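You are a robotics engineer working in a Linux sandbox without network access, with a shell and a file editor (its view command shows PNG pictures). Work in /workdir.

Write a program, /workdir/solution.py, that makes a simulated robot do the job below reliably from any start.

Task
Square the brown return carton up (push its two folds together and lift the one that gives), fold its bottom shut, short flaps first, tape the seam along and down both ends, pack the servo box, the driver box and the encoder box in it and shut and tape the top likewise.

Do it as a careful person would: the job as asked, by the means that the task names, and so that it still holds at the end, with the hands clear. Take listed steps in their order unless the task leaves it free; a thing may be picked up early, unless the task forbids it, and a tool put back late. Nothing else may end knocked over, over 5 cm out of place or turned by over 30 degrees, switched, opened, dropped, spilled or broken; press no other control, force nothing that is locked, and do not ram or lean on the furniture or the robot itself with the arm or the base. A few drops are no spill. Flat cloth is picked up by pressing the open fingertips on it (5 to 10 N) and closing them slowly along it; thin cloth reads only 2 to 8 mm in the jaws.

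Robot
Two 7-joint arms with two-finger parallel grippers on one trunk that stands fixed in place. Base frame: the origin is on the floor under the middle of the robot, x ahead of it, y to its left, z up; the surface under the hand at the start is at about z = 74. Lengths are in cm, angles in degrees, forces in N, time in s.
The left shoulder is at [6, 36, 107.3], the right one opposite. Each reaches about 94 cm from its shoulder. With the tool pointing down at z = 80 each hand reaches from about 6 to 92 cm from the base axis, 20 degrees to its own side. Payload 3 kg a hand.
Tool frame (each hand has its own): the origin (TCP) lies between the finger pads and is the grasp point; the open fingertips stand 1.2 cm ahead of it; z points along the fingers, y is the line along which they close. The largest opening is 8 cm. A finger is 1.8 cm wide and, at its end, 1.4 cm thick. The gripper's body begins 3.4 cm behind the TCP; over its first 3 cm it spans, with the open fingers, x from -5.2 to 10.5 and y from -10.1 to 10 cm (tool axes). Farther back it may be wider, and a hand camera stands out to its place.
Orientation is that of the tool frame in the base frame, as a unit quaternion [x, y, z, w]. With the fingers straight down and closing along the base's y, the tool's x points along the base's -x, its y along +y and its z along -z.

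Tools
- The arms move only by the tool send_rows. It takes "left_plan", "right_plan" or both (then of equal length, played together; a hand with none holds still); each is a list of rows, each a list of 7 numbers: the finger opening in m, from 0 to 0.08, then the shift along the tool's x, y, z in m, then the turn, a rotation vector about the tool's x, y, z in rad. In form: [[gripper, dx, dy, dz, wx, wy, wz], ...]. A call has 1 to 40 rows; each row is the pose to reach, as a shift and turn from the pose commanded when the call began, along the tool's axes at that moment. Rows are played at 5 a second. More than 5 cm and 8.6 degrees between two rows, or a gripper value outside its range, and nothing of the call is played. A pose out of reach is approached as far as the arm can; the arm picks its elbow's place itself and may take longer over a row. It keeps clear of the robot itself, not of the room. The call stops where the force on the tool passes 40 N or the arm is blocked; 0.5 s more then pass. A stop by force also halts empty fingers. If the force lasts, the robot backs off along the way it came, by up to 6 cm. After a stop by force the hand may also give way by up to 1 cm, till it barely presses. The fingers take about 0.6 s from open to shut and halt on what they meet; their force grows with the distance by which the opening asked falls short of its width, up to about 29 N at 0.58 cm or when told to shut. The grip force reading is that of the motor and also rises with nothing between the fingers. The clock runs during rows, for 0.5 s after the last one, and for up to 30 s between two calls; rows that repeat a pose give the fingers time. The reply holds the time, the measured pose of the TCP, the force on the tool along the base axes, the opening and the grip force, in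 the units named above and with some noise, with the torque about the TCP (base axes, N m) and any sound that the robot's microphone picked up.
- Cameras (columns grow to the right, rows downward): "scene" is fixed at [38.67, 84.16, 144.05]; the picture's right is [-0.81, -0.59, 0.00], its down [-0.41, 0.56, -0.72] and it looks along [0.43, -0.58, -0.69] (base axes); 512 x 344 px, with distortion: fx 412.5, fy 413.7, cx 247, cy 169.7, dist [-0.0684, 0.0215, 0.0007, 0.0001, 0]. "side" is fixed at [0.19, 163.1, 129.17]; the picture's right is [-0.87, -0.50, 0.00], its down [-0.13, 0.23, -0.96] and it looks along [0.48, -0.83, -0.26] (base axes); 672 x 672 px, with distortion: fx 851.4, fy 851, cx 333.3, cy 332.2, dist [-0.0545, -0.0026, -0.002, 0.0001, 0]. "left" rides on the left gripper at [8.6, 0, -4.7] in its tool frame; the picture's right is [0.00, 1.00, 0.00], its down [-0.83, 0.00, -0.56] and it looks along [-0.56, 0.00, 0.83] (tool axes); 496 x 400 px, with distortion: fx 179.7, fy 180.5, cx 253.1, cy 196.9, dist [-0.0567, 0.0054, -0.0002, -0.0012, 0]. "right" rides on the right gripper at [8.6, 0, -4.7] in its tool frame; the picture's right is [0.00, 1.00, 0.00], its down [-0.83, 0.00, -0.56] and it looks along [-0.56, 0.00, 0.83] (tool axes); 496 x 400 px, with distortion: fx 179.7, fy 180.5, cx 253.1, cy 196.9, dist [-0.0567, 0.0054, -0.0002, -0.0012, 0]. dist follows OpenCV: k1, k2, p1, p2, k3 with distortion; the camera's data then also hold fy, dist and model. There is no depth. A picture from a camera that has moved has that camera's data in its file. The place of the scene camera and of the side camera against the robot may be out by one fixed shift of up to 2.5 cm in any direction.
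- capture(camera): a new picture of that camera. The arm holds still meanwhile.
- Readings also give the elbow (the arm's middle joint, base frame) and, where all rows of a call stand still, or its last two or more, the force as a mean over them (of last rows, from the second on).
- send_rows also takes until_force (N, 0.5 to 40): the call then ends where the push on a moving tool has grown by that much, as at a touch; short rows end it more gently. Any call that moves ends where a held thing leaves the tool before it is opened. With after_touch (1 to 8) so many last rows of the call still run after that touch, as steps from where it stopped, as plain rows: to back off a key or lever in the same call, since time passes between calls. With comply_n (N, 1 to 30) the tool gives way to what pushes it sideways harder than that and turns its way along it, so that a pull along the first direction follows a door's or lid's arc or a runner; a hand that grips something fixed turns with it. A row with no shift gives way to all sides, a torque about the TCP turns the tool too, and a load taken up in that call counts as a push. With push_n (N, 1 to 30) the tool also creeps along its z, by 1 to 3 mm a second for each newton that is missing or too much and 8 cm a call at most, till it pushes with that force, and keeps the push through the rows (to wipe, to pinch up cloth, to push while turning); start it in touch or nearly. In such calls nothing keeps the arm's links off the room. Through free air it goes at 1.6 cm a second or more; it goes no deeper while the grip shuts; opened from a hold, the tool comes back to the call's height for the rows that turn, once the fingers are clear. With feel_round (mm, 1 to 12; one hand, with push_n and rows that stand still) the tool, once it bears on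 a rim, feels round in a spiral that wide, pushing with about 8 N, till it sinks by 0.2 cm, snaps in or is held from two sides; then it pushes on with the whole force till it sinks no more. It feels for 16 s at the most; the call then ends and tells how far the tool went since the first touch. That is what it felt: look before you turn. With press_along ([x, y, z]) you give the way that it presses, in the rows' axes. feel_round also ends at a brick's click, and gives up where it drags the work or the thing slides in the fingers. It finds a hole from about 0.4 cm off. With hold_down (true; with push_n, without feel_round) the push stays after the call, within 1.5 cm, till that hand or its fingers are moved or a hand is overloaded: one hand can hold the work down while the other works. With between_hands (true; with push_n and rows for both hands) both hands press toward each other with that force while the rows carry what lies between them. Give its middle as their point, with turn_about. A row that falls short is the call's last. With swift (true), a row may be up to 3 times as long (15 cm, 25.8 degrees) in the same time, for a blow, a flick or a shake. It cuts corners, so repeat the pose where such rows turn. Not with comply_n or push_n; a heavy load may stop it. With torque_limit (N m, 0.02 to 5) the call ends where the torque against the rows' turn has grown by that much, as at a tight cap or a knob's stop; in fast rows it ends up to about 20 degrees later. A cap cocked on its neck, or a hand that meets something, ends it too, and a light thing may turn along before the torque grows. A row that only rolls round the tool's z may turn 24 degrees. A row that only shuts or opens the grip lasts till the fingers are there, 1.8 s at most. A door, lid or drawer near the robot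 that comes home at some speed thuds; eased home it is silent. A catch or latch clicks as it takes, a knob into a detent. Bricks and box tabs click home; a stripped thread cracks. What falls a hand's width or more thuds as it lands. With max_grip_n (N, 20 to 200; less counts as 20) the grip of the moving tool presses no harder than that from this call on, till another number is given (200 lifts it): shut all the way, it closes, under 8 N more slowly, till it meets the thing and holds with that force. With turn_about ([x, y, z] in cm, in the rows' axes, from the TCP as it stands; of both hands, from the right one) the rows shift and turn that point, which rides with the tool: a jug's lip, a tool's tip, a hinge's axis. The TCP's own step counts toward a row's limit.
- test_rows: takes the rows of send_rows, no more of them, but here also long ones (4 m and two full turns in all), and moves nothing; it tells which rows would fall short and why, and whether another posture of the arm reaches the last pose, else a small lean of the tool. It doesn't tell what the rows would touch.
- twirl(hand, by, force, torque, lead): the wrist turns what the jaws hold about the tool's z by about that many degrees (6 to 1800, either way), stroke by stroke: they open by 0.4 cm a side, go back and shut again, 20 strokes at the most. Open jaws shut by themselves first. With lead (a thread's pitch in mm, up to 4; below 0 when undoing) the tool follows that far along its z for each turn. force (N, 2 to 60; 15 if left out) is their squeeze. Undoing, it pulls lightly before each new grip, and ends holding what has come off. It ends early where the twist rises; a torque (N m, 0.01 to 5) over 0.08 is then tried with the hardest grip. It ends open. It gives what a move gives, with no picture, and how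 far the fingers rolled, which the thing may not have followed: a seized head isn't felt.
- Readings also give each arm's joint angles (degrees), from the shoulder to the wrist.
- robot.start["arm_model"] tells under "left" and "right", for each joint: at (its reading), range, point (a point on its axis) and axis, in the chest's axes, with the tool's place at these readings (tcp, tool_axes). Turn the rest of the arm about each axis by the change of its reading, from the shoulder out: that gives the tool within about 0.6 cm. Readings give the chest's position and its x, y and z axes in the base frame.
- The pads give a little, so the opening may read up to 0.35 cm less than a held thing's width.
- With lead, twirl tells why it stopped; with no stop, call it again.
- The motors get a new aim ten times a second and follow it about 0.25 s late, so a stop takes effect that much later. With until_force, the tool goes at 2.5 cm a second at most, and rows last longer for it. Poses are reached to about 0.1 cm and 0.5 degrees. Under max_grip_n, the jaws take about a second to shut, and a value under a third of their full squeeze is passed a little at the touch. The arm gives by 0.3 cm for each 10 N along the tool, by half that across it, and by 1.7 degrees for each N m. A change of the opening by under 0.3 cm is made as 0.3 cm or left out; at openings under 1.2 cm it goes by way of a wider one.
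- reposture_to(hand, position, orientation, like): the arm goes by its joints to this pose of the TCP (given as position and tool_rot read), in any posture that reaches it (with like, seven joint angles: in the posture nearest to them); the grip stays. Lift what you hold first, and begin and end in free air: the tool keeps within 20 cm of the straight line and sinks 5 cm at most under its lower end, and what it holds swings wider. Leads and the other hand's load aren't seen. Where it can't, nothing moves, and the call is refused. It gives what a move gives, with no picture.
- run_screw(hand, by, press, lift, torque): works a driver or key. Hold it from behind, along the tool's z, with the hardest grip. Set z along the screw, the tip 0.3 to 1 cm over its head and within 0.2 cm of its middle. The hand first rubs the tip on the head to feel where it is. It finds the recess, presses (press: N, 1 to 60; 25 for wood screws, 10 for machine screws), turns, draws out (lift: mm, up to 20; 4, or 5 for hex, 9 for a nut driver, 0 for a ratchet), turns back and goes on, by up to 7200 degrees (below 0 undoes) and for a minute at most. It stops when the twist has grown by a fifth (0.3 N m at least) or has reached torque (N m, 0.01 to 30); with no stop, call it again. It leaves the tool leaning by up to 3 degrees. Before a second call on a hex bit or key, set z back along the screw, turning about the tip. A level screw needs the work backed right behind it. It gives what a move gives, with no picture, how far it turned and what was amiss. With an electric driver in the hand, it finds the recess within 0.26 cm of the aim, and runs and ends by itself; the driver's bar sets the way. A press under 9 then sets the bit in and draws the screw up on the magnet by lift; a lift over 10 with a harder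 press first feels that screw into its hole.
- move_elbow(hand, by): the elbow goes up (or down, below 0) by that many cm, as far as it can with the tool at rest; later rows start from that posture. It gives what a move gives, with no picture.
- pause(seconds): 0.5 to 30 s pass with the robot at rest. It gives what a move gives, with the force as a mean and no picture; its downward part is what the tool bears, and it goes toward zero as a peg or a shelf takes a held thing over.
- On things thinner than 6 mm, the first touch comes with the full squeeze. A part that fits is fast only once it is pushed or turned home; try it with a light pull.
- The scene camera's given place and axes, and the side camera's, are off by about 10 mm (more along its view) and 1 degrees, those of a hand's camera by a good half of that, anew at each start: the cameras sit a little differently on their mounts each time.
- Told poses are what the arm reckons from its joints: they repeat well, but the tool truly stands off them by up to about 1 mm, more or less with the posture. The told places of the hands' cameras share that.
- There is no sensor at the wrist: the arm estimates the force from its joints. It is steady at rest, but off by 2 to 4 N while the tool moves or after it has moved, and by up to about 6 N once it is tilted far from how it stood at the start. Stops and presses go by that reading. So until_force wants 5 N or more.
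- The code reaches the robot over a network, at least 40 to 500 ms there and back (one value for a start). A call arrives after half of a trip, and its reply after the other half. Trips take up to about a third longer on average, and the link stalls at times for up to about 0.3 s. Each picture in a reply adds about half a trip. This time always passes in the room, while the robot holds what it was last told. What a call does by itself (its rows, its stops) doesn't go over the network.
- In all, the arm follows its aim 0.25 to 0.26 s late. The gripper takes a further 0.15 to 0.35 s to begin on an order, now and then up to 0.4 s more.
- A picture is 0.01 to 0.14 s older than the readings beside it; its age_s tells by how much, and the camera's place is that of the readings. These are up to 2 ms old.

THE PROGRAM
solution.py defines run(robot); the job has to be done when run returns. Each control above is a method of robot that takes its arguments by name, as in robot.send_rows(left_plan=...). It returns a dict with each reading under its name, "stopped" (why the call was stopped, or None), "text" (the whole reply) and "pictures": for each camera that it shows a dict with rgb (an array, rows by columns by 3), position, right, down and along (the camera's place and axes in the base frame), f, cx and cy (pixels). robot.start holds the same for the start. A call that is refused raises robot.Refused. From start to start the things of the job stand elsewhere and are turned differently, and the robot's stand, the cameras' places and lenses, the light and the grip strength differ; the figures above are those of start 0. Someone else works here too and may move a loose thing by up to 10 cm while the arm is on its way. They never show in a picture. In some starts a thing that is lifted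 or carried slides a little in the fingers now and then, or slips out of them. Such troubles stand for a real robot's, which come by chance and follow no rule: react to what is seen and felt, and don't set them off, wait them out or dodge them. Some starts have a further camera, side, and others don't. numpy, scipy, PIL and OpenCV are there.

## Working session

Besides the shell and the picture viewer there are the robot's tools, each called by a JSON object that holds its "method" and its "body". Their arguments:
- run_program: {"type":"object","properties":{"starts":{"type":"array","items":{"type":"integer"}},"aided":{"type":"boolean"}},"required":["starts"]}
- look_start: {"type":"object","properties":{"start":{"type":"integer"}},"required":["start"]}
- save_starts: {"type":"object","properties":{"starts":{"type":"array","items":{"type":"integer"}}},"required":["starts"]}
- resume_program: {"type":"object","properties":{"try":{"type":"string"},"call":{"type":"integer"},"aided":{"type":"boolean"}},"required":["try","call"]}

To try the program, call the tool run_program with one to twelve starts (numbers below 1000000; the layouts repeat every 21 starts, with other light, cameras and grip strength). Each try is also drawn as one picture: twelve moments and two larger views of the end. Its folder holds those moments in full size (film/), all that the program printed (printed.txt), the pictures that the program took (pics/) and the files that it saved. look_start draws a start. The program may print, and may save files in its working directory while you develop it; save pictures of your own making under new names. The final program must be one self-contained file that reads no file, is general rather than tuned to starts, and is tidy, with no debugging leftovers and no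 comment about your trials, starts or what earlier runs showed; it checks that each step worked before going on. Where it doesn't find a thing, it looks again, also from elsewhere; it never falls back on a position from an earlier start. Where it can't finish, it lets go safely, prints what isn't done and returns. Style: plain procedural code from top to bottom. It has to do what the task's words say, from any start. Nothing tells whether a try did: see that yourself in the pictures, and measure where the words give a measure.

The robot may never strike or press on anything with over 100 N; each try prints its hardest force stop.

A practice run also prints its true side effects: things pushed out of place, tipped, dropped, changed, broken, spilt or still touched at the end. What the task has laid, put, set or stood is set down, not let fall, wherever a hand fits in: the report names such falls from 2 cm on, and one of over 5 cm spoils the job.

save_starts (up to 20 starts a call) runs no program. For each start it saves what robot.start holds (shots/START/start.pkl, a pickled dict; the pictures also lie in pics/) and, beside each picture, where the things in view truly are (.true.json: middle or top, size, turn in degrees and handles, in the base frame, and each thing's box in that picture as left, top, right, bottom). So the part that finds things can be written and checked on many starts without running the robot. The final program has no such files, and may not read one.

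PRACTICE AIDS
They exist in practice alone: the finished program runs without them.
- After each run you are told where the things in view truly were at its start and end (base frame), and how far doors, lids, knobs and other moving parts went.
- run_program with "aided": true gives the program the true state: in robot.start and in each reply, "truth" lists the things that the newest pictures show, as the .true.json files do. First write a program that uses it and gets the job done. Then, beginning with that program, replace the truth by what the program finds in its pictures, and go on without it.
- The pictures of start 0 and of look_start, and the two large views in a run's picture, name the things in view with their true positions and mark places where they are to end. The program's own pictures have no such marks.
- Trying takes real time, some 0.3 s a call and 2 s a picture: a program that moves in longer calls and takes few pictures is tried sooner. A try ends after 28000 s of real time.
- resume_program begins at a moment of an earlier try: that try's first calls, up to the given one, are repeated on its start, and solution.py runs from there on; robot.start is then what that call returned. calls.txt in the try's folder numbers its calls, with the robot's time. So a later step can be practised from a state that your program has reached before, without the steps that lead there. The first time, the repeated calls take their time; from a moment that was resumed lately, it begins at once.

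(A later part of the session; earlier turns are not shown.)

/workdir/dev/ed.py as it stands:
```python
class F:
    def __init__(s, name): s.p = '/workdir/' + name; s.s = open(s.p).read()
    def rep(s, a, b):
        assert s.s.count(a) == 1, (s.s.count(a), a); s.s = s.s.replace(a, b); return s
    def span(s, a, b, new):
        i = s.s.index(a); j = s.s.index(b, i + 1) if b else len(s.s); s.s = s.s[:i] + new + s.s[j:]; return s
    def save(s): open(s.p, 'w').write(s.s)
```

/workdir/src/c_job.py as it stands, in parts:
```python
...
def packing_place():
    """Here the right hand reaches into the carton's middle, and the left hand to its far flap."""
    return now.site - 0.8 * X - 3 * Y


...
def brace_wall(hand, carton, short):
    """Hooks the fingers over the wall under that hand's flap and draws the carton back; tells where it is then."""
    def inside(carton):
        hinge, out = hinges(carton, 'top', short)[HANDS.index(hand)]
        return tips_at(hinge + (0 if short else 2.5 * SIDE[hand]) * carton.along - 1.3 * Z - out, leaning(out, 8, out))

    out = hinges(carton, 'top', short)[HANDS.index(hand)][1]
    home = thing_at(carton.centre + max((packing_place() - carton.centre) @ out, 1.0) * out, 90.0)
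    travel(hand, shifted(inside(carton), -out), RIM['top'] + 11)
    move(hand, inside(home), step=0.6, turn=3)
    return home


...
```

```bash
cd /workdir; python3 - <<'EOF'
exec(open('/workdir/dev/ed.py').read())
F('src/c_job.py').rep("max((packing_place() - carton.centre) @ out, 1.0) * out", "max((packing_place() - carton.centre) @ out - 1, 0.5) * out").save()
EOF
dev/go 13 13 074_start113 2
```

```text
resume at call 252
```

{"method": "resume_program", "body": {"try": "074_start113", "call": 252, "aided": true}}

```text
start 113: the program ran to its end; ended at 739 s after 36 calls; force stops 0; side effects: none; picture: runs/078_start113/film.png
truly, at the start (base frame, cm): brown return carton middle [73.6, 28.4, 74.2], turned -85.0 degrees; servo box middle [75.4, 51.1, 76.1], turned -178.0 degrees; brown return carton inside top [69.6, 28.1, 81.3], turned -85.0 degrees; driver box middle [82.7, 69.5, 75.5], turned -10.0 degrees; encoder box middle [69.9, -24.6, 75.7], turned -20.0 degrees; brown return carton left bottom flap middle [65.6, 30.8, 74.8], turned to 0.0 degrees (shut 90.0, open 0.0); brown return carton front bottom flap middle [65.5, 27.7, 74.2], turned to 0.0 degrees (shut 90.0, open 0.0); brown return carton right bottom flap middle [67.2, 10.8, 74.4], turned to -0.0 degrees (shut 90.0, open 0.0); brown return carton back bottom flap middle [66.6, 13.8, 75.1], turned to 0.0 degrees (shut 90.0, open 0.0)
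truly, at the end (base frame, cm): brown return carton middle [75.9, 13.7, 78.7], turned -93.0 degrees; servo box middle [69.8, 20.3, 76.8], turned -2.0 degrees; brown return carton inside top [68.7, 14.1, 74.8], turned -93.0 degrees; driver box middle [69.3, 7.9, 76.2], turned 177.0 degrees; encoder box middle [69.9, -24.6, 75.7], turned -20.0 degrees; brown return carton left top flap middle [69.2, 27.4, 84.0], turned to -71.7 degrees (shut 90.0, open 0.0); brown return carton right top flap middle [68.2, 0.3, 84.0], turned to -72.9 degrees (shut 90.0, open 0.0); brown return carton left wall middle [69.1, 24.1, 78.7], turned to 88.4 degrees (shut 90.0, open 0.0); brown return carton right wall middle [68.2, 3.7, 78.7], turned to 88.4 degrees (shut 90.0, open 0.0); brown return carton back top flap middle [58.7, 14.1, 85.5], turned to -51.9 degrees (shut 90.0, open 0.0); brown return carton left bottom flap middle [69.1, 20.5, 74.6], turned to 90.0 degrees (shut 90.0, open 0.0); brown return carton right bottom flap middle [68.3, 7.3, 74.6], turned to 90.1 degrees (shut 90.0, open 0.0); brown return carton back wall middle [61.5, 14.0, 78.7], turned to 91.6 degrees (shut 90.0, open 0.0); brown return carton front top flap middle [78.5, 13.6, 85.7], turned to -48.4 degrees (shut 90.0, open 0.0)
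truly, parts that move: brown return carton left bottom flap turns from 90 (shut) to 0 (open) degrees: 0 at the start, 0 to 159.3 on the way, 90 at the end; brown return carton front bottom flap turns from 90 (shut) to 0 (open) degrees: 0 at the start, 0 to 90.6 on the way, 90.4 at the end; brown return carton right bottom flap turns from 90 (shut) to 0 (open) degrees: -0 at the start, -0 to 153.5 on the way, 90.1 at the end; brown return carton back bottom flap turns from 90 (shut) to 0 (open) degrees: 0 at the start, 0 to 90.4 on the way, 90.3 at the end; brown return carton left wall turns from 90 (shut) to 0 (open) degrees: 2 at the start, 2 to 135 on the way, 88.4 at the end; brown return carton left top flap turns from 90 (shut) to 0 (open) degrees: 0 at the start, -136.8 to 0 on the way, -71.7 at the end; brown return carton front top flap turns from 90 (shut) to 0 (open) degrees: 0 at the start, -93 to 21.2 on the way, -48.4 at the end; brown return carton back wall turns from 90 (shut) to 0 (open) degrees: 178 at the start, 45 to 178 on the way, 91.6 at the end
DONE
```

```bash
cd /workdir; dev/lg 40 | grep -v 'rest\|look_down'; dev/go 0 99 - 4
```

```text
253 carton_views:699 L58.6,28.5,104.0 F2,0,2 R57.5,1.6,104.1 F1,-1,0 q10,9,26 | C75.9,13.7,78.7_y-93_t90 bb=90 bt=-52 fb=90 ft=-48 lb=90 lt=-72 lw=88 rb=91  
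   carton top [68.86 13.96] 88 sh-0 s0.81 [-71 -71 -47 -51] err [0.14 0.08] 0.7 true [-72, -73, -48, -52]
   found driver box [82.85 69.55] -10 s0.87 err [0.15 0.05] 0.1
261 pick_up:772 L82.5,69.5,81.7 F2,-1,1 o6.79 |   
   pre driver box s0.93
263 pick_up:775 L82.5,69.4,76.7 F2,-2,1 o6.79 |   
264 pick_up:777 L82.4,69.4,76.7 F2,-2,1 o4.65 |   
   grip left 21.5
265 put_down:790 L66.9,70.1,77.9 F2,-1,1 o4.65 | [drive_67.1,70.0,76.7_y0_t8]  
266 put_down:791 L67.0,70.0,76.9 F1,-3,5 o4.65 | [drive_67.2,70.0,75.8_y0_t7]  
267 release:784 L67.0,70.0,76.9 F2,-2,1 o6.83 | [drive_67.2,69.9,75.5_y0_t0]  
268 put_down:793 L66.8,70.0,84.6 F2,-1,-1 o6.83 |   
   found driver box [67.31 69.86] -0 s0.90 err [ 0.11 -0.04] -0.2
273 pick_up:772 L67.5,69.8,82.2 F1,-0,2 o6.79 |   
   pre driver box s0.93
275 pick_up:775 L67.5,69.9,77.2 F2,0,2 o6.79 |   
276 pick_up:777 L67.5,69.8,77.2 F1,-1,4 o4.48 |   
   grip left 21.9
277 pack:899 L67.4,69.8,78.0 F2,-0,-1 o4.48 | [drive_67.1,69.8,76.4_y0_t0]  
278 pack:900 L68.9,10.3,93.2 F2,-0,1 o4.48 q-26,39,51 | bb=90 fb=90 lb=90 lw=88 [drive_69.3,9.9,91.6_y-177_t17]  
279 pack:900 L69.0,8.6,93.2 F2,1,-1 o4.48 q-24,41,51 | [drive_69.3,8.1,91.6_y178_t16]  
280 pack:901 L69.0,8.6,79.1 F3,0,2 o4.48 q-15,53,38 | ft=-54 [drive_69.4,8.1,77.5_y178_t16]  
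281 release:784 L68.9,8.5,78.9 F3,1,2 o5.18 q-15,54,38 | ft=-56 rb=90 [drive_69.3,7.9,76.3_y177_t0]  
282 pack:905 L68.8,8.8,81.9 F1,-0,-1 o5.18 q-17,50,41 | ft=-48 [drive_69.3,7.9,76.2_y177_t0]  
283 pack:906 L68.9,8.8,93.8 F1,0,2 o5.18 q-25,40,52 |   
   found inside servo box [ 69.8  20.3 357.7] s0.90 err [0.05 0.02] -0.3
   found inside driver box [ 69.4   7.8 177.1] s0.88 err [ 0.06 -0.05] 0.1
#### 14 packing the driver box t=739
```

{"method": "run_program", "body": {"starts": [115,116,117,118,119,120,121,122,123,124,125,126], "aided": true}}

```text
start 115: the program ran to its end; ended at 1129 s after 423 calls; force stops 0; side effects: none; picture: runs/079_start115/film.png
truly, at the start (base frame, cm): brown return carton middle [65.0, 32.2, 74.2], turned -67.0 degrees; servo box middle [68.7, 51.1, 76.1], turned -60.0 degrees; brown return carton inside top [61.3, 30.6, 81.3], turned -67.0 degrees; driver box middle [80.0, 57.3, 75.5], turned -145.0 degrees; encoder box middle [81.4, -21.1, 75.7], turned -47.0 degrees; brown return carton back bottom flap middle [63.0, 16.1, 75.1], turned to 0.0 degrees (shut 90.0, open 0.0); red tape gun middle [78.8, -2.1, 76.9], turned 8.0 degrees; brown return carton back wall middle [70.5, 19.3, 75.1], turned to 178.0 degrees (shut 90.0, open 0.0); brown return carton left bottom flap middle [56.7, 31.9, 74.8], turned to 0.0 degrees (shut 90.0, open 0.0); brown return carton left wall middle [63.8, 34.9, 74.8], turned to 2.0 degrees (shut 90.0, open 0.0); brown return carton front bottom flap middle [57.5, 28.9, 74.2], turned to 0.0 degrees (shut 90.0, open 0.0); brown return carton back top flap middle [78.0, 22.5, 75.1], turned to 0.0 degrees (shut 90.0, open 0.0)
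truly, at the end (base frame, cm): brown return carton middle [70.9, 19.8, 78.7], turned -91.0 degrees; servo box middle [64.4, 25.5, 76.8], turned -179.0 degrees; brown return carton inside top [63.7, 19.9, 74.8], turned -91.0 degrees; driver box middle [64.1, 13.6, 76.2], turned 179.0 degrees; encoder box middle [64.1, 18.7, 76.2], turned 0.0 degrees; brown return carton left top flap middle [63.8, 26.4, 82.9], turned to 89.7 degrees (shut 90.0, open 0.0); brown return carton left wall middle [63.8, 30.0, 78.7], turned to 88.7 degrees (shut 90.0, open 0.0); brown return carton back top flap middle [60.1, 19.7, 83.3], turned to 89.8 degrees (shut 90.0, open 0.0); brown return carton front top flap middle [67.3, 19.9, 83.3], turned to 89.8 degrees (shut 90.0, open 0.0); brown return carton left bottom flap middle [63.8, 26.4, 74.5], turned to 89.7 degrees (shut 90.0, open 0.0); brown return carton back wall middle [56.5, 19.8, 78.7], turned to 91.3 degrees (shut 90.0, open 0.0); brown return carton right top flap middle [63.5, 13.2, 82.9], turned to 89.7 degrees (shut 90.0, open 0.0); brown return carton right wall middle [63.5, 9.6, 78.7], turned to 88.7 degrees (shut 90.0, open 0.0); brown return carton back bottom flap middle [60.1, 19.7, 74.2], turned to 90.0 degrees (shut 90.0, open 0.0); red tape gun middle [79.0, -2.1, 76.9], turned 9.0 degrees; brown return carton front bottom flap middle [67.3, 19.9, 74.2], turned to 90.0 degrees (shut 90.0, open 0.0)
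truly, parts that move: brown return carton back bottom flap turns from 90 (shut) to 0 (open) degrees: 0 at the start, 0 to 90.2 on the way, 90 at the end; brown return carton back wall turns from 90 (shut) to 0 (open) degrees: 178 at the start, 45 to 178 on the way, 91.3 at the end; brown return carton left bottom flap turns from 90 (shut) to 0 (open) degrees: 0 at the start, 0 to 157.9 on the way, 89.7 at the end; brown return carton left wall turns from 90 (shut) to 0 (open) degrees: 2 at the start, 2 to 135 on the way, 88.7 at the end; brown return carton front bottom flap turns from 90 (shut) to 0 (open) degrees: 0 at the start, 0 to 90.1 on the way, 90 at the end; brown return carton back top flap turns from 90 (shut) to 0 (open) degrees: 0 at the start, -105.1 to 89.8 on the way, 89.8 at the end; brown return carton left top flap turns from 90 (shut) to 0 (open) degrees: 0 at the start, -136.3 to 123.2 on the way, 89.7 at the end; brown return carton front top flap turns from 90 (shut) to 0 (open) degrees: 0 at the start, -96.6 to 89.8 on the way, 89.8 at the end
DONE

start 116: the program ran to its end; ended at 1090 s after 439 calls; force stops 0; side effects: none; picture: runs/079_start116/film.png
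truly, at the start (base frame, cm): brown return carton middle [72.3, 36.0, 74.2], turned -90.0 degrees; servo box middle [75.7, 68.7, 76.1], turned -180.0 degrees; brown return carton inside top [68.3, 36.0, 81.3], turned -90.0 degrees; driver box middle [67.7, 57.2, 75.5], turned -73.0 degrees; encoder box middle [64.7, -14.8, 75.7], turned -165.0 degrees; brown return carton left bottom flap middle [64.6, 39.0, 74.8], turned to 0.0 degrees (shut 90.0, open 0.0); brown return carton front bottom flap middle [64.2, 36.0, 74.2], turned to 0.0 degrees (shut 90.0, open 0.0); brown return carton right bottom flap middle [64.6, 19.0, 74.4], turned to -0.0 degrees (shut 90.0, open 0.0); brown return carton back bottom flap middle [64.2, 22.0, 75.1], turned to 0.0 degrees (shut 90.0, open 0.0); brown return carton left wall middle [72.3, 39.0, 74.8], turned to 2.0 degrees (shut 90.0, open 0.0)
truly, at the end (base frame, cm): brown return carton middle [70.6, 24.0, 78.7], turned -92.0 degrees; servo box middle [64.3, 30.6, 76.8], turned -1.0 degrees; brown return carton inside top [63.4, 24.2, 74.8], turned -92.0 degrees; driver box middle [63.6, 17.8, 76.2], turned 179.0 degrees; encoder box middle [63.7, 23.3, 76.2], turned -1.0 degrees; brown return carton left top flap middle [63.7, 30.7, 82.9], turned to 90.0 degrees (shut 90.0, open 0.0); brown return carton left wall middle [63.7, 34.3, 78.7], turned to 89.2 degrees (shut 90.0, open 0.0); brown return carton back top flap middle [59.8, 24.1, 83.3], turned to 90.3 degrees (shut 90.0, open 0.0); brown return carton front top flap middle [67.0, 24.1, 83.3], turned to 90.3 degrees (shut 90.0, open 0.0); brown return carton back wall middle [56.2, 24.2, 78.7], turned to 90.8 degrees (shut 90.0, open 0.0); brown return carton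 left bottom flap middle [63.7, 30.7, 74.5], turned to 89.7 degrees (shut 90.0, open 0.0); brown return carton right top flap middle [63.2, 17.5, 82.9], turned to 90.0 degrees (shut 90.0, open 0.0); brown return carton back bottom flap middle [59.8, 24.1, 74.2], turned to 90.0 degrees (shut 90.0, open 0.0); brown return carton front bottom flap middle [67.0, 24.1, 74.2], turned to 90.0 degrees (shut 90.0, open 0.0); red tape gun middle [75.4, 2.1, 76.9], turned 2.0 degrees; brown return carton right wall middle [63.1, 13.9, 78.7], turned to 89.2 degrees (shut 90.0, open 0.0)
truly, parts that move: brown return carton left bottom flap turns from 90 (shut) to 0 (open) degrees: 0 at the start, 0 to 157.2 on the way, 89.7 at the end; brown return carton front bottom flap turns from 90 (shut) to 0 (open) degrees: 0 at the start, 0 to 90.1 on the way, 90 at the end; brown return carton right bottom flap turns from 90 (shut) to 0 (open) degrees: -0 at the start, -0 to 160.5 on the way, 89.7 at the end; brown return carton back bottom flap turns from 90 (shut) to 0 (open) degrees: 0 at the start, 0 to 90.4 on the way, 90 at the end; brown return carton left wall turns from 90 (shut) to 0 (open) degrees: 2 at the start, 2 to 135 on the way, 89.2 at the end; brown return carton left top flap turns from 90 (shut) to 0 (open) degrees: 0 at the start, -134.1 to 123 on the way, 90 at the end; brown return carton front top flap turns from 90 (shut) to 0 (open) degrees: 0 at the start, -94.8 to 90.3 on the way, 90.3 at the end; brown return carton back wall turns from 90 (shut) to 0 (open) degrees: 178 at the start, 45 to 178 on the way, 90.8 at the end
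DONE

start 117: the program ran to its end; ended at 1089 s after 448 calls; force stops 0; side effects: none; picture: runs/079_start117/film.png
truly, at the start (base frame, cm): brown return carton middle [70.3, 35.0, 74.2], turned -80.0 degrees; servo box middle [67.4, 52.8, 76.1], turned -96.0 degrees; brown return carton inside top [66.4, 34.3, 81.3], turned -80.0 degrees; driver box middle [88.3, 55.9, 75.5], turned 1.0 degrees; encoder box middle [63.0, -19.5, 75.7], turned -36.0 degrees; brown return carton right bottom flap middle [65.5, 16.9, 74.4], turned to -0.0 degrees (shut 90.0, open 0.0); brown return carton back bottom flap middle [64.6, 19.8, 75.1], turned to 0.0 degrees (shut 90.0, open 0.0); brown return carton left bottom flap middle [62.1, 36.6, 74.8], turned to 0.0 degrees (shut 90.0, open 0.0); brown return carton front bottom flap middle [62.3, 33.6, 74.2], turned to 0.0 degrees (shut 90.0, open 0.0); brown return carton right wall middle [73.1, 18.2, 74.4], turned to 2.0 degrees (shut 90.0, open 0.0); red tape gun middle [76.9, 0.0, 76.9], turned 12.0 degrees; brown return carton back wall middle [72.6, 21.2, 75.1], turned to 178.0 degrees (shut 90.0, open 0.0); brown return carton left wall middle [69.8, 37.9, 74.8], turned to 2.0 degrees (shut 90.0, open 0.0); brown return carton back top flap middle [80.6, 22.5, 75.1], turned to 0.0 degrees (shut 90.0, open 0.0)
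truly, at the end (base frame, cm): brown return carton middle [70.9, 21.6, 78.7], turned -91.0 degrees; servo box middle [64.7, 28.1, 76.8], turned 179.0 degrees; brown return carton inside top [63.8, 21.8, 74.8], turned -91.0 degrees; driver box middle [64.2, 15.3, 76.2], turned -3.0 degrees; encoder box middle [64.3, 21.1, 76.2], turned 178.0 degrees; brown return carton left top flap middle [64.0, 28.2, 82.9], turned to 90.0 degrees (shut 90.0, open 0.0); brown return carton left wall middle [64.0, 31.8, 78.7], turned to 88.4 degrees (shut 90.0, open 0.0); brown return carton back top flap middle [60.1, 21.5, 83.3], turned to 90.3 degrees (shut 90.0, open 0.0); brown return carton front top flap middle [67.4, 21.7, 83.3], turned to 90.3 degrees (shut 90.0, open 0.0); brown return carton left bottom flap middle [64.0, 28.2, 74.5], turned to 89.7 degrees (shut 90.0, open 0.0); brown return carton back wall middle [56.6, 21.6, 78.7], turned to 91.6 degrees (shut 90.0, open 0.0); brown return carton right top flap middle [63.5, 15.0, 82.9], turned to 90.0 degrees (shut 90.0, open 0.0); brown return carton back bottom flap middle [60.1, 21.5, 74.2], turned to 90.0 degrees (shut 90.0, open 0.0); brown return carton right wall middle [63.5, 11.4, 78.7], turned to 88.4 degrees (shut 90.0, open 0.0); brown return carton front bottom flap middle [67.4, 21.7, 74.2], turned to 90.0 degrees (shut 90.0, open 0.0); red tape gun middle [77.0, -0.2, 76.9], turned 11.0 degrees
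truly, parts that move: brown return carton right bottom flap turns from 90 (shut) to 0 (open) degrees: -0 at the start, -0 to 154.6 on the way, 89.7 at the end; brown return carton back bottom flap turns from 90 (shut) to 0 (open) degrees: 0 at the start, 0 to 90.5 on the way, 90 at the end; brown return carton left bottom flap turns from 90 (shut) to 0 (open) degrees: 0 at the start, 0 to 156.1 on the way, 89.7 at the end; brown return carton front bottom flap turns from 90 (shut) to 0 (open) degrees: 0 at the start, 0 to 90.5 on the way, 90 at the end; brown return carton right wall turns from 90 (shut) to 0 (open) degrees: 2 at the start, 2 to 135 on the way, 88.4 at the end; brown return carton back wall turns from 90 (shut) to 0 (open) degrees: 178 at the start, 45 to 178 on the way, 91.6 at the end; brown return carton left wall turns from 90 (shut) to 0 (open) degrees: 2 at the start, 2 to 135 on the way, 88.4 at the end; brown return carton back top flap turns from 90 (shut) to 0 (open) degrees: 0 at the start, -105.2 to 90.3 on the way, 90.3 at the end
DONE

start 118: the program ran to its end; ended at 1116 s after 400 calls; force stops 0; side effects: none; picture: runs/079_start118/film.png
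truly, at the start (base frame, cm): brown return carton middle [72.3, 36.8, 74.2], turned -90.0 degrees; servo box middle [77.0, 56.6, 76.1], turned 119.0 degrees; brown return carton inside top [68.4, 36.8, 81.3], turned -90.0 degrees; driver box middle [72.4, 72.7, 75.5], turned 87.0 degrees; encoder box middle [76.8, -21.0, 75.7], turned -41.0 degrees; brown return carton right bottom flap middle [64.7, 19.7, 74.4], turned to -0.0 degrees (shut 90.0, open 0.0); brown return carton back bottom flap middle [64.3, 22.7, 75.1], turned to 0.0 degrees (shut 90.0, open 0.0); brown return carton left bottom flap middle [64.6, 39.8, 74.8], turned to 0.0 degrees (shut 90.0, open 0.0); brown return carton front bottom flap middle [64.2, 36.7, 74.2], turned to 0.0 degrees (shut 90.0, open 0.0)
truly, at the end (base frame, cm): brown return carton middle [75.3, 26.2, 78.7], turned -92.0 degrees; servo box middle [68.7, 32.9, 76.8], turned -1.0 degrees; brown return carton inside top [68.2, 26.5, 74.8], turned -92.0 degrees; driver box middle [68.7, 20.3, 76.2], turned -1.0 degrees; encoder box middle [68.3, 25.8, 76.0], turned 178.0 degrees; brown return carton left top flap middle [68.6, 32.7, 82.9], turned to 89.8 degrees (shut 90.0, open 0.0); brown return carton left wall middle [68.5, 36.3, 78.7], turned to 87.3 degrees (shut 90.0, open 0.0); brown return carton back top flap middle [64.5, 26.0, 83.3], turned to 90.0 degrees (shut 90.0, open 0.0); brown return carton front top flap middle [71.8, 26.3, 83.3], turned to 90.1 degrees (shut 90.0, open 0.0); brown return carton back wall middle [61.0, 26.1, 78.7], turned to 92.7 degrees (shut 90.0, open 0.0); brown return carton left bottom flap middle [68.6, 32.7, 74.5], turned to 89.7 degrees (shut 90.0, open 0.0); brown return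 carton right top flap middle [67.7, 19.5, 82.9], turned to 89.8 degrees (shut 90.0, open 0.0); brown return carton back bottom flap middle [64.5, 26.0, 74.2], turned to 90.0 degrees (shut 90.0, open 0.0); brown return carton front bottom flap middle [71.8, 26.3, 74.2], turned to 90.0 degrees (shut 90.0, open 0.0); brown return carton right wall middle [67.7, 16.0, 78.7], turned to 87.3 degrees (shut 90.0, open 0.0); brown return carton right bottom flap middle [67.7, 19.5, 74.5], turned to 89.7 degrees (shut 90.0, open 0.0)
truly, parts that move: brown return carton right bottom flap turns from 90 (shut) to 0 (open) degrees: -0 at the start, -0 to 155.7 on the way, 89.7 at the end; brown return carton back bottom flap turns from 90 (shut) to 0 (open) degrees: 0 at the start, 0 to 90.5 on the way, 90 at the end; brown return carton left bottom flap turns from 90 (shut) to 0 (open) degrees: 0 at the start, 0 to 161.9 on the way, 89.7 at the end; brown return carton front bottom flap turns from 90 (shut) to 0 (open) degrees: 0 at the start, 0 to 90.5 on the way, 90 at the end; brown return carton left wall turns from 90 (shut) to 0 (open) degrees: 2 at the start, 2 to 135 on the way, 87.3 at the end; brown return carton left top flap turns from 90 (shut) to 0 (open) degrees: 0 at the start, -134.4 to 123 on the way, 89.8 at the end; brown return carton front top flap turns from 90 (shut) to 0 (open) degrees: 0 at the start, -97.7 to 90.1 on the way, 90.1 at the end; brown return carton back wall turns from 90 (shut) to 0 (open) degrees: 178 at the start, 45 to 178 on the way, 92.7 at the end
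While 11: 229 the left hand fell short of its place
DONE

start 119: the program ran to its end; ended at 727 s after 283 calls; force stops 0; side effects: none; picture: runs/079_start119/film.png
truly, at the start (base frame, cm): brown return carton middle [74.4, 26.5, 74.2], turned -102.0 degrees; servo box middle [82.9, 61.6, 76.1], turned 24.0 degrees; brown return carton inside top [70.5, 27.3, 81.3], turned -102.0 degrees; driver box middle [77.1, 45.1, 75.5], turned 27.0 degrees; encoder box middle [81.8, -26.1, 75.7], turned -163.0 degrees; brown return carton right bottom flap middle [63.4, 11.4, 74.4], turned to -0.0 degrees (shut 90.0, open 0.0); brown return carton left bottom flap middle [67.4, 31.0, 74.8], turned to 0.0 degrees (shut 90.0, open 0.0); brown return carton back bottom flap middle [63.6, 14.4, 75.1], turned to 0.0 degrees (shut 90.0, open 0.0); brown return carton front bottom flap middle [66.5, 28.1, 74.2], turned to 0.0 degrees (shut 90.0, open 0.0); brown return carton back wall middle [71.6, 12.8, 75.1], turned to 178.0 degrees (shut 90.0, open 0.0); brown return carton left wall middle [75.0, 29.4, 74.8], turned to 2.0 degrees (shut 90.0, open 0.0); brown return carton back top flap middle [79.6, 11.1, 75.1], turned to 0.0 degrees (shut 90.0, open 0.0); red tape gun middle [83.2, -5.1, 76.9], turned -2.0 degrees; brown return carton left top flap middle [82.6, 27.9, 74.8], turned to 0.0 degrees (shut 90.0, open 0.0)
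truly, at the end (base frame, cm): brown return carton middle [75.0, 14.5, 78.7], turned -93.0 degrees; servo box middle [91.1, 64.0, 76.1], turned 24.0 degrees; brown return carton inside top [67.8, 14.9, 74.8], turned -93.0 degrees; driver box middle [66.9, 57.9, 75.5], turned 0.0 degrees; encoder box middle [81.8, -26.1, 75.7], turned -163.0 degrees; brown return carton right top flap middle [67.3, 1.0, 84.0], turned to -72.5 degrees (shut 90.0, open 0.0); carton leaflet middle [102.2, 34.2, 87.3], turned -95.0 degrees; brown return carton right wall middle [67.3, 4.4, 78.7], turned to 87.3 degrees (shut 90.0, open 0.0); brown return carton back top flap middle [57.9, 14.8, 85.5], turned to -51.5 degrees (shut 90.0, open 0.0); brown return carton left top flap middle [68.3, 28.1, 84.1], turned to -71.0 degrees (shut 90.0, open 0.0); brown return carton right bottom flap middle [67.3, 8.0, 74.6], turned to 91.2 degrees (shut 90.0, open 0.0); brown return carton back wall middle [60.6, 14.6, 78.7], turned to 92.7 degrees (shut 90.0, open 0.0); brown return carton left wall middle [68.3, 24.8, 78.7], turned to 87.3 degrees (shut 90.0, open 0.0); brown return carton front top flap middle [77.7, 14.4, 85.6], turned to -49.0 degrees (shut 90.0, open 0.0)
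truly, parts that move: brown return carton right bottom flap turns from 90 (shut) to 0 (open) degrees: -0 at the start, -0 to 155.8 on the way, 91.2 at the end; brown return carton left bottom flap turns from 90 (shut) to 0 (open) degrees: 0 at the start, 0 to 156.2 on the way, 91.2 at the end; brown return carton back bottom flap turns from 90 (shut) to 0 (open) degrees: 0 at the start, 0 to 90.4 on the way, 90.3 at the end; brown return carton front bottom flap turns from 90 (shut) to 0 (open) degrees: 0 at the start, 0 to 90.5 on the way, 90.3 at the end; brown return carton back wall turns from 90 (shut) to 0 (open) degrees: 178 at the start, 45 to 178 on the way, 92.7 at the end; brown return carton left wall turns from 90 (shut) to 0 (open) degrees: 2 at the start, 2 to 135 on the way, 87.3 at the end; brown return carton back top flap turns from 90 (shut) to 0 (open) degrees: 0 at the start, -100.7 to 2.3 on the way, -51.5 at the end; brown return carton left top flap turns from 90 (shut) to 0 (open) degrees: 0 at the start, -134.8 to 0 on the way, -71 at the end
While 11: 245 the left hand fell short of its place
While 12: 257 the servo box has been moved
While 12: 269 there is no room for the servo box
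While 12: 276 there is no room for the servo box
END 12 RuntimeError('there is no room for the servo box')

start 120: the program ran to its end; ended at 1155 s after 454 calls; force stops 0; side effects: none; picture: runs/079_start120/film.png
truly, at the start (base frame, cm): brown return carton middle [72.3, 36.0, 74.2], turned -90.0 degrees; servo box middle [62.4, 60.4, 76.1], turned -167.0 degrees; brown return carton inside top [68.3, 36.0, 81.3], turned -90.0 degrees; driver box middle [81.2, 57.5, 75.5], turned 130.0 degrees; encoder box middle [63.4, -12.8, 75.7], turned -80.0 degrees; brown return carton left bottom flap middle [64.5, 39.0, 74.8], turned to 0.0 degrees (shut 90.0, open 0.0); brown return carton right bottom flap middle [64.5, 19.0, 74.4], turned to -0.0 degrees (shut 90.0, open 0.0); brown return carton back bottom flap middle [64.2, 22.0, 75.1], turned to 0.0 degrees (shut 90.0, open 0.0); brown return carton front bottom flap middle [64.2, 36.0, 74.2], turned to 0.0 degrees (shut 90.0, open 0.0); brown return carton left wall middle [72.3, 39.0, 74.8], turned to 2.0 degrees (shut 90.0, open 0.0); brown return carton back wall middle [72.3, 22.0, 75.1], turned to 178.0 degrees (shut 90.0, open 0.0); red tape gun middle [75.2, 2.4, 76.9], turned 2.0 degrees; brown return carton back top flap middle [80.4, 22.0, 75.1], turned to 0.0 degrees (shut 90.0, open 0.0); brown return carton left top flap middle [80.0, 39.0, 74.8], turned to 0.0 degrees (shut 90.0, open 0.0)
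truly, at the end (base frame, cm): brown return carton middle [70.7, 24.1, 78.7], turned -92.0 degrees; servo box middle [64.1, 30.7, 76.8], turned -2.0 degrees; brown return carton inside top [63.5, 24.4, 74.8], turned -92.0 degrees; driver box middle [63.7, 18.1, 76.2], turned -3.0 degrees; encoder box middle [63.9, 23.7, 76.2], turned -2.0 degrees; brown return carton left top flap middle [63.8, 30.8, 82.9], turned to 89.9 degrees (shut 90.0, open 0.0); brown return carton left wall middle [63.9, 34.4, 78.7], turned to 88.5 degrees (shut 90.0, open 0.0); brown return carton back top flap middle [59.9, 24.2, 83.3], turned to 90.1 degrees (shut 90.0, open 0.0); brown return carton front top flap middle [67.1, 24.2, 83.3], turned to 90.3 degrees (shut 90.0, open 0.0); brown return carton back wall middle [56.3, 24.4, 78.7], turned to 91.5 degrees (shut 90.0, open 0.0); brown return carton left bottom flap middle [63.8, 30.8, 74.5], turned to 89.7 degrees (shut 90.0, open 0.0); brown return carton right top flap middle [63.1, 17.6, 82.9], turned to 89.9 degrees (shut 90.0, open 0.0); brown return carton back bottom flap middle [59.9, 24.2, 74.2], turned to 90.0 degrees (shut 90.0, open 0.0); brown return carton front bottom flap middle [67.1, 24.2, 74.2], turned to 90.0 degrees (shut 90.0, open 0.0); red tape gun middle [75.3, 2.3, 76.9], turned 2.0 degrees; brown return carton right wall middle [63.1, 14.1, 78.7], turned to 88.5 degrees (shut 90.0, open 0.0)
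truly, parts that move: brown return carton left bottom flap turns from 90 (shut) to 0 (open) degrees: 0 at the start, 0 to 155.8 on the way, 89.7 at the end; brown return carton right bottom flap turns from 90 (shut) to 0 (open) degrees: -0 at the start, -0 to 154.7 on the way, 89.7 at the end; brown return carton back bottom flap turns from 90 (shut) to 0 (open) degrees: 0 at the start, 0 to 90.5 on the way, 90 at the end; brown return carton front bottom flap turns from 90 (shut) to 0 (open) degrees: 0 at the start, 0 to 90.4 on the way, 90 at the end; brown return carton left wall turns from 90 (shut) to 0 (open) degrees: 2 at the start, 2 to 135 on the way, 88.5 at the end; brown return carton back wall turns from 90 (shut) to 0 (open) degrees: 178 at the start, 45 to 178 on the way, 91.5 at the end; brown return carton back top flap turns from 90 (shut) to 0 (open) degrees: 0 at the start, -103 to 90.1 on the way, 90.1 at the end; brown return carton left top flap turns from 90 (shut) to 0 (open) degrees: 0 at the start, -137.5 to 122.9 on the way, 89.9 at the end
DONE

start 121: the program ran to its end; ended at 1186 s after 446 calls; force stops 0; side effects: none; picture: runs/079_start121/film.png
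truly, at the start (base frame, cm): brown return carton middle [75.5, 30.0, 74.2], turned -121.0 degrees; servo box middle [69.2, 50.2, 76.1], turned -92.0 degrees; brown return carton inside top [72.2, 32.1, 81.3], turned -121.0 degrees; driver box middle [85.0, 48.6, 75.5], turned -164.0 degrees; encoder box middle [64.6, -15.6, 75.7], turned -53.0 degrees; red tape gun middle [76.6, 0.0, 76.9], turned 3.0 degrees; brown return carton right wall middle [66.7, 15.5, 74.4], turned to 2.0 degrees (shut 90.0, open 0.0); brown return carton back top flap middle [75.2, 13.8, 75.1], turned to 0.0 degrees (shut 90.0, open 0.0); brown return carton back wall middle [68.2, 18.1, 75.1], turned to 178.0 degrees (shut 90.0, open 0.0); brown return carton right bottom flap middle [60.1, 19.5, 74.4], turned to -0.0 degrees (shut 90.0, open 0.0); brown return carton left bottom flap middle [70.5, 36.6, 74.8], turned to 0.0 degrees (shut 90.0, open 0.0); brown return carton front bottom flap middle [68.6, 34.3, 74.2], turned to 0.0 degrees (shut 90.0, open 0.0); brown return carton back bottom flap middle [61.3, 22.3, 75.1], turned to 0.0 degrees (shut 90.0, open 0.0); brown return carton left wall middle [77.1, 32.6, 74.8], turned to 2.0 degrees (shut 90.0, open 0.0)
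truly, at the end (base frame, cm): brown return carton middle [70.4, 22.5, 78.7], turned -91.0 degrees; servo box middle [63.7, 29.0, 76.8], turned -180.0 degrees; brown return carton inside top [63.3, 22.7, 74.8], turned -91.0 degrees; driver box middle [63.6, 16.4, 76.2], turned -180.0 degrees; encoder box middle [63.7, 21.8, 76.0], turned 1.0 degrees; brown return carton left top flap middle [63.6, 29.0, 82.9], turned to 89.9 degrees (shut 90.0, open 0.0); brown return carton left wall middle [63.5, 32.6, 78.7], turned to 87.2 degrees (shut 90.0, open 0.0); brown return carton back top flap middle [59.6, 22.2, 83.3], turned to 90.3 degrees (shut 90.0, open 0.0); brown return carton front top flap middle [66.9, 22.6, 83.3], turned to 90.3 degrees (shut 90.0, open 0.0); brown return carton left bottom flap middle [63.6, 29.0, 74.5], turned to 89.7 degrees (shut 90.0, open 0.0); brown return carton back wall middle [56.1, 22.2, 78.7], turned to 92.8 degrees (shut 90.0, open 0.0); brown return carton right top flap middle [62.9, 15.8, 82.9], turned to 89.9 degrees (shut 90.0, open 0.0); brown return carton back bottom flap middle [59.6, 22.2, 74.2], turned to 90.0 degrees (shut 90.0, open 0.0); brown return carton front bottom flap middle [66.9, 22.6, 74.2], turned to 90.0 degrees (shut 90.0, open 0.0); brown return carton right wall middle [63.0, 12.2, 78.7], turned to 87.2 degrees (shut 90.0, open 0.0); red tape gun middle [76.8, 0.2, 76.9], turned 2.0 degrees
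truly, parts that move: brown return carton right wall turns from 90 (shut) to 0 (open) degrees: 2 at the start, 2 to 135 on the way, 87.2 at the end; brown return carton back top flap turns from 90 (shut) to 0 (open) degrees: 0 at the start, -101.2 to 90.3 on the way, 90.3 at the end; brown return carton back wall turns from 90 (shut) to 0 (open) degrees: 178 at the start, 45 to 178 on the way, 92.8 at the end; brown return carton right bottom flap turns from 90 (shut) to 0 (open) degrees: -0 at the start, -0 to 158.8 on the way, 89.7 at the end; brown return carton left bottom flap turns from 90 (shut) to 0 (open) degrees: 0 at the start, 0 to 155.9 on the way, 89.7 at the end; brown return carton front bottom flap turns from 90 (shut) to 0 (open) degrees: 0 at the start, 0 to 90.4 on the way, 90 at the end; brown return carton back bottom flap turns from 90 (shut) to 0 (open) degrees: 0 at the start, 0 to 90.5 on the way, 90 at the end; brown return carton left wall turns from 90 (shut) to 0 (open) degrees: 2 at the start, 2 to 135 on the way, 87.2 at the end
DONE

start 122: the program ran to its end; ended at 1129 s after 445 calls; force stops 0; side effects: none; picture: runs/079_start122/film.png
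truly, at the start (base frame, cm): brown return carton middle [70.8, 38.4, 74.2], turned -112.0 degrees; servo box middle [61.6, 70.7, 76.1], turned 102.0 degrees; brown return carton inside top [67.1, 39.9, 81.3], turned -112.0 degrees; driver box middle [83.4, 67.5, 75.5], turned 32.0 degrees; encoder box middle [63.0, -22.4, 75.7], turned -22.0 degrees; brown return carton right bottom flap middle [57.3, 25.5, 74.4], turned to -0.0 degrees (shut 90.0, open 0.0); brown return carton right wall middle [64.5, 22.6, 74.4], turned to 2.0 degrees (shut 90.0, open 0.0); brown return carton back bottom flap middle [58.1, 28.4, 75.1], turned to 0.0 degrees (shut 90.0, open 0.0); brown return carton back wall middle [65.6, 25.4, 75.1], turned to 178.0 degrees (shut 90.0, open 0.0); red tape gun middle [74.4, 5.4, 76.9], turned 3.0 degrees; brown return carton back top flap middle [73.2, 22.4, 75.1], turned to 0.0 degrees (shut 90.0, open 0.0); brown return carton left bottom flap middle [64.7, 44.1, 74.8], turned to 0.0 degrees (shut 90.0, open 0.0); brown return carton front bottom flap middle [63.3, 41.4, 74.2], turned to 0.0 degrees (shut 90.0, open 0.0); brown return carton left wall middle [71.9, 41.2, 74.8], turned to 2.0 degrees (shut 90.0, open 0.0)
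truly, at the end (base frame, cm): brown return carton middle [70.6, 27.4, 78.7], turned -93.0 degrees; servo box middle [64.1, 33.3, 76.8], turned 2.0 degrees; brown return carton inside top [63.5, 27.7, 74.8], turned -93.0 degrees; driver box middle [63.7, 21.4, 76.2], turned -2.0 degrees; encoder box middle [63.7, 26.4, 76.2], turned 178.0 degrees; brown return carton left top flap middle [63.9, 34.0, 82.9], turned to 90.0 degrees (shut 90.0, open 0.0); brown return carton left wall middle [63.9, 37.6, 78.7], turned to 87.3 degrees (shut 90.0, open 0.0); brown return carton back top flap middle [59.8, 27.3, 83.3], turned to 90.3 degrees (shut 90.0, open 0.0); brown return carton front top flap middle [67.1, 27.6, 83.3], turned to 90.3 degrees (shut 90.0, open 0.0); brown return carton back wall middle [56.3, 27.4, 78.7], turned to 92.7 degrees (shut 90.0, open 0.0); brown return carton left bottom flap middle [63.9, 34.0, 74.5], turned to 89.7 degrees (shut 90.0, open 0.0); brown return carton right top flap middle [63.0, 20.8, 82.9], turned to 90.0 degrees (shut 90.0, open 0.0); brown return carton back bottom flap middle [59.8, 27.3, 74.2], turned to 90.0 degrees (shut 90.0, open 0.0); brown return carton front bottom flap middle [67.1, 27.6, 74.2], turned to 90.0 degrees (shut 90.0, open 0.0); brown return carton right wall middle [63.0, 17.2, 78.7], turned to 87.3 degrees (shut 90.0, open 0.0); brown return carton right bottom flap middle [63.0, 20.8, 74.5], turned to 89.7 degrees (shut 90.0, open 0.0)
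truly, parts that move: brown return carton right bottom flap turns from 90 (shut) to 0 (open) degrees: -0 at the start, -0 to 154.5 on the way, 89.7 at the end; brown return carton right wall turns from 90 (shut) to 0 (open) degrees: 2 at the start, 2 to 135 on the way, 87.3 at the end; brown return carton back bottom flap turns from 90 (shut) to 0 (open) degrees: 0 at the start, 0 to 90.4 on the way, 90 at the end; brown return carton back wall turns from 90 (shut) to 0 (open) degrees: 178 at the start, 45 to 178 on the way, 92.7 at the end; brown return carton back top flap turns from 90 (shut) to 0 (open) degrees: 0 at the start, -105.3 to 90.4 on the way, 90.3 at the end; brown return carton left bottom flap turns from 90 (shut) to 0 (open) degrees: 0 at the start, 0 to 160.4 on the way, 89.7 at the end; brown return carton front bottom flap turns from 90 (shut) to 0 (open) degrees: 0 at the start, 0 to 90.5 on the way, 90 at the end; brown return carton left wall turns from 90 (shut) to 0 (open) degrees: 2 at the start, 2 to 135 on the way, 87.3 at the end
While 15: 347 the long flaps did not stay in
DONE

start 123: the program ran to its end; ended at 1151 s after 432 calls; force stops 0; side effects: none; picture: runs/079_start123/film.png
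truly, at the start (base frame, cm): brown return carton middle [72.3, 36.0, 74.2], turned -90.0 degrees; servo box middle [71.1, 73.2, 76.1], turned -125.0 degrees; brown return carton inside top [68.3, 36.0, 81.3], turned -90.0 degrees; driver box middle [70.1, 57.4, 75.5], turned 20.0 degrees; encoder box middle [64.6, -15.7, 75.7], turned -48.0 degrees; brown return carton right bottom flap middle [64.5, 19.0, 74.4], turned to -0.0 degrees (shut 90.0, open 0.0); brown return carton back bottom flap middle [64.2, 22.0, 75.1], turned to 0.0 degrees (shut 90.0, open 0.0); red tape gun middle [75.2, 2.4, 76.9], turned 2.0 degrees; brown return carton left bottom flap middle [64.5, 39.0, 74.8], turned to 0.0 degrees (shut 90.0, open 0.0); brown return carton front bottom flap middle [64.2, 36.0, 74.2], turned to 0.0 degrees (shut 90.0, open 0.0); brown return carton back wall middle [72.3, 22.0, 75.1], turned to 178.0 degrees (shut 90.0, open 0.0)
truly, at the end (base frame, cm): brown return carton middle [70.4, 24.1, 78.7], turned -92.0 degrees; servo box middle [63.8, 30.8, 76.8], turned 178.0 degrees; brown return carton inside top [63.2, 24.4, 74.8], turned -92.0 degrees; driver box middle [63.5, 18.1, 76.2], turned 177.0 degrees; encoder box middle [63.6, 23.4, 76.2], turned -3.0 degrees; brown return carton left top flap middle [63.5, 31.0, 82.9], turned to 90.0 degrees (shut 90.0, open 0.0); brown return carton left wall middle [63.6, 34.5, 78.7], turned to 89.3 degrees (shut 90.0, open 0.0); brown return carton back top flap middle [59.6, 24.4, 83.3], turned to 90.3 degrees (shut 90.0, open 0.0); brown return carton front top flap middle [66.8, 24.3, 83.3], turned to 90.3 degrees (shut 90.0, open 0.0); brown return carton back wall middle [56.0, 24.6, 78.7],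 turned to 90.7 degrees (shut 90.0, open 0.0); brown return carton left bottom flap middle [63.5, 31.0, 74.5], turned to 89.7 degrees (shut 90.0, open 0.0); brown return carton right top flap middle [62.9, 17.7, 82.9], turned to 90.0 degrees (shut 90.0, open 0.0); brown return carton back bottom flap middle [59.6, 24.4, 74.2], turned to 90.0 degrees (shut 90.0, open 0.0); brown return carton front bottom flap middle [66.8, 24.3, 74.2], turned to 90.0 degrees (shut 90.0, open 0.0); red tape gun middle [75.4, 2.3, 76.9], turned 2.0 degrees; brown return carton right wall middle [62.8, 14.2, 78.7], turned to 89.3 degrees (shut 90.0, open 0.0)
truly, parts that move: brown return carton right bottom flap turns from 90 (shut) to 0 (open) degrees: -0 at the start, -0 to 154.8 on the way, 89.7 at the end; brown return carton back bottom flap turns from 90 (shut) to 0 (open) degrees: 0 at the start, 0 to 90.6 on the way, 90 at the end; brown return carton left bottom flap turns from 90 (shut) to 0 (open) degrees: 0 at the start, 0 to 161.5 on the way, 89.7 at the end; brown return carton front bottom flap turns from 90 (shut) to 0 (open) degrees: 0 at the start, 0 to 90.5 on the way, 90 at the end; brown return carton back wall turns from 90 (shut) to 0 (open) degrees: 178 at the start, 45 to 178 on the way, 90.7 at the end; brown return carton left wall turns from 90 (shut) to 0 (open) degrees: 2 at the start, 2 to 135 on the way, 89.3 at the end; brown return carton left top flap turns from 90 (shut) to 0 (open) degrees: 0 at the start, -136.5 to 122.8 on the way, 90 at the end; brown return carton front top flap turns from 90 (shut) to 0 (open) degrees: 0 at the start, -96.6 to 90.3 on the way, 90.3 at the end
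DONE

start 124: the program ran to its end; ended at 1144 s after 407 calls; force stops 0; side effects: pk gun is still touched; picture: runs/079_start124/film.png
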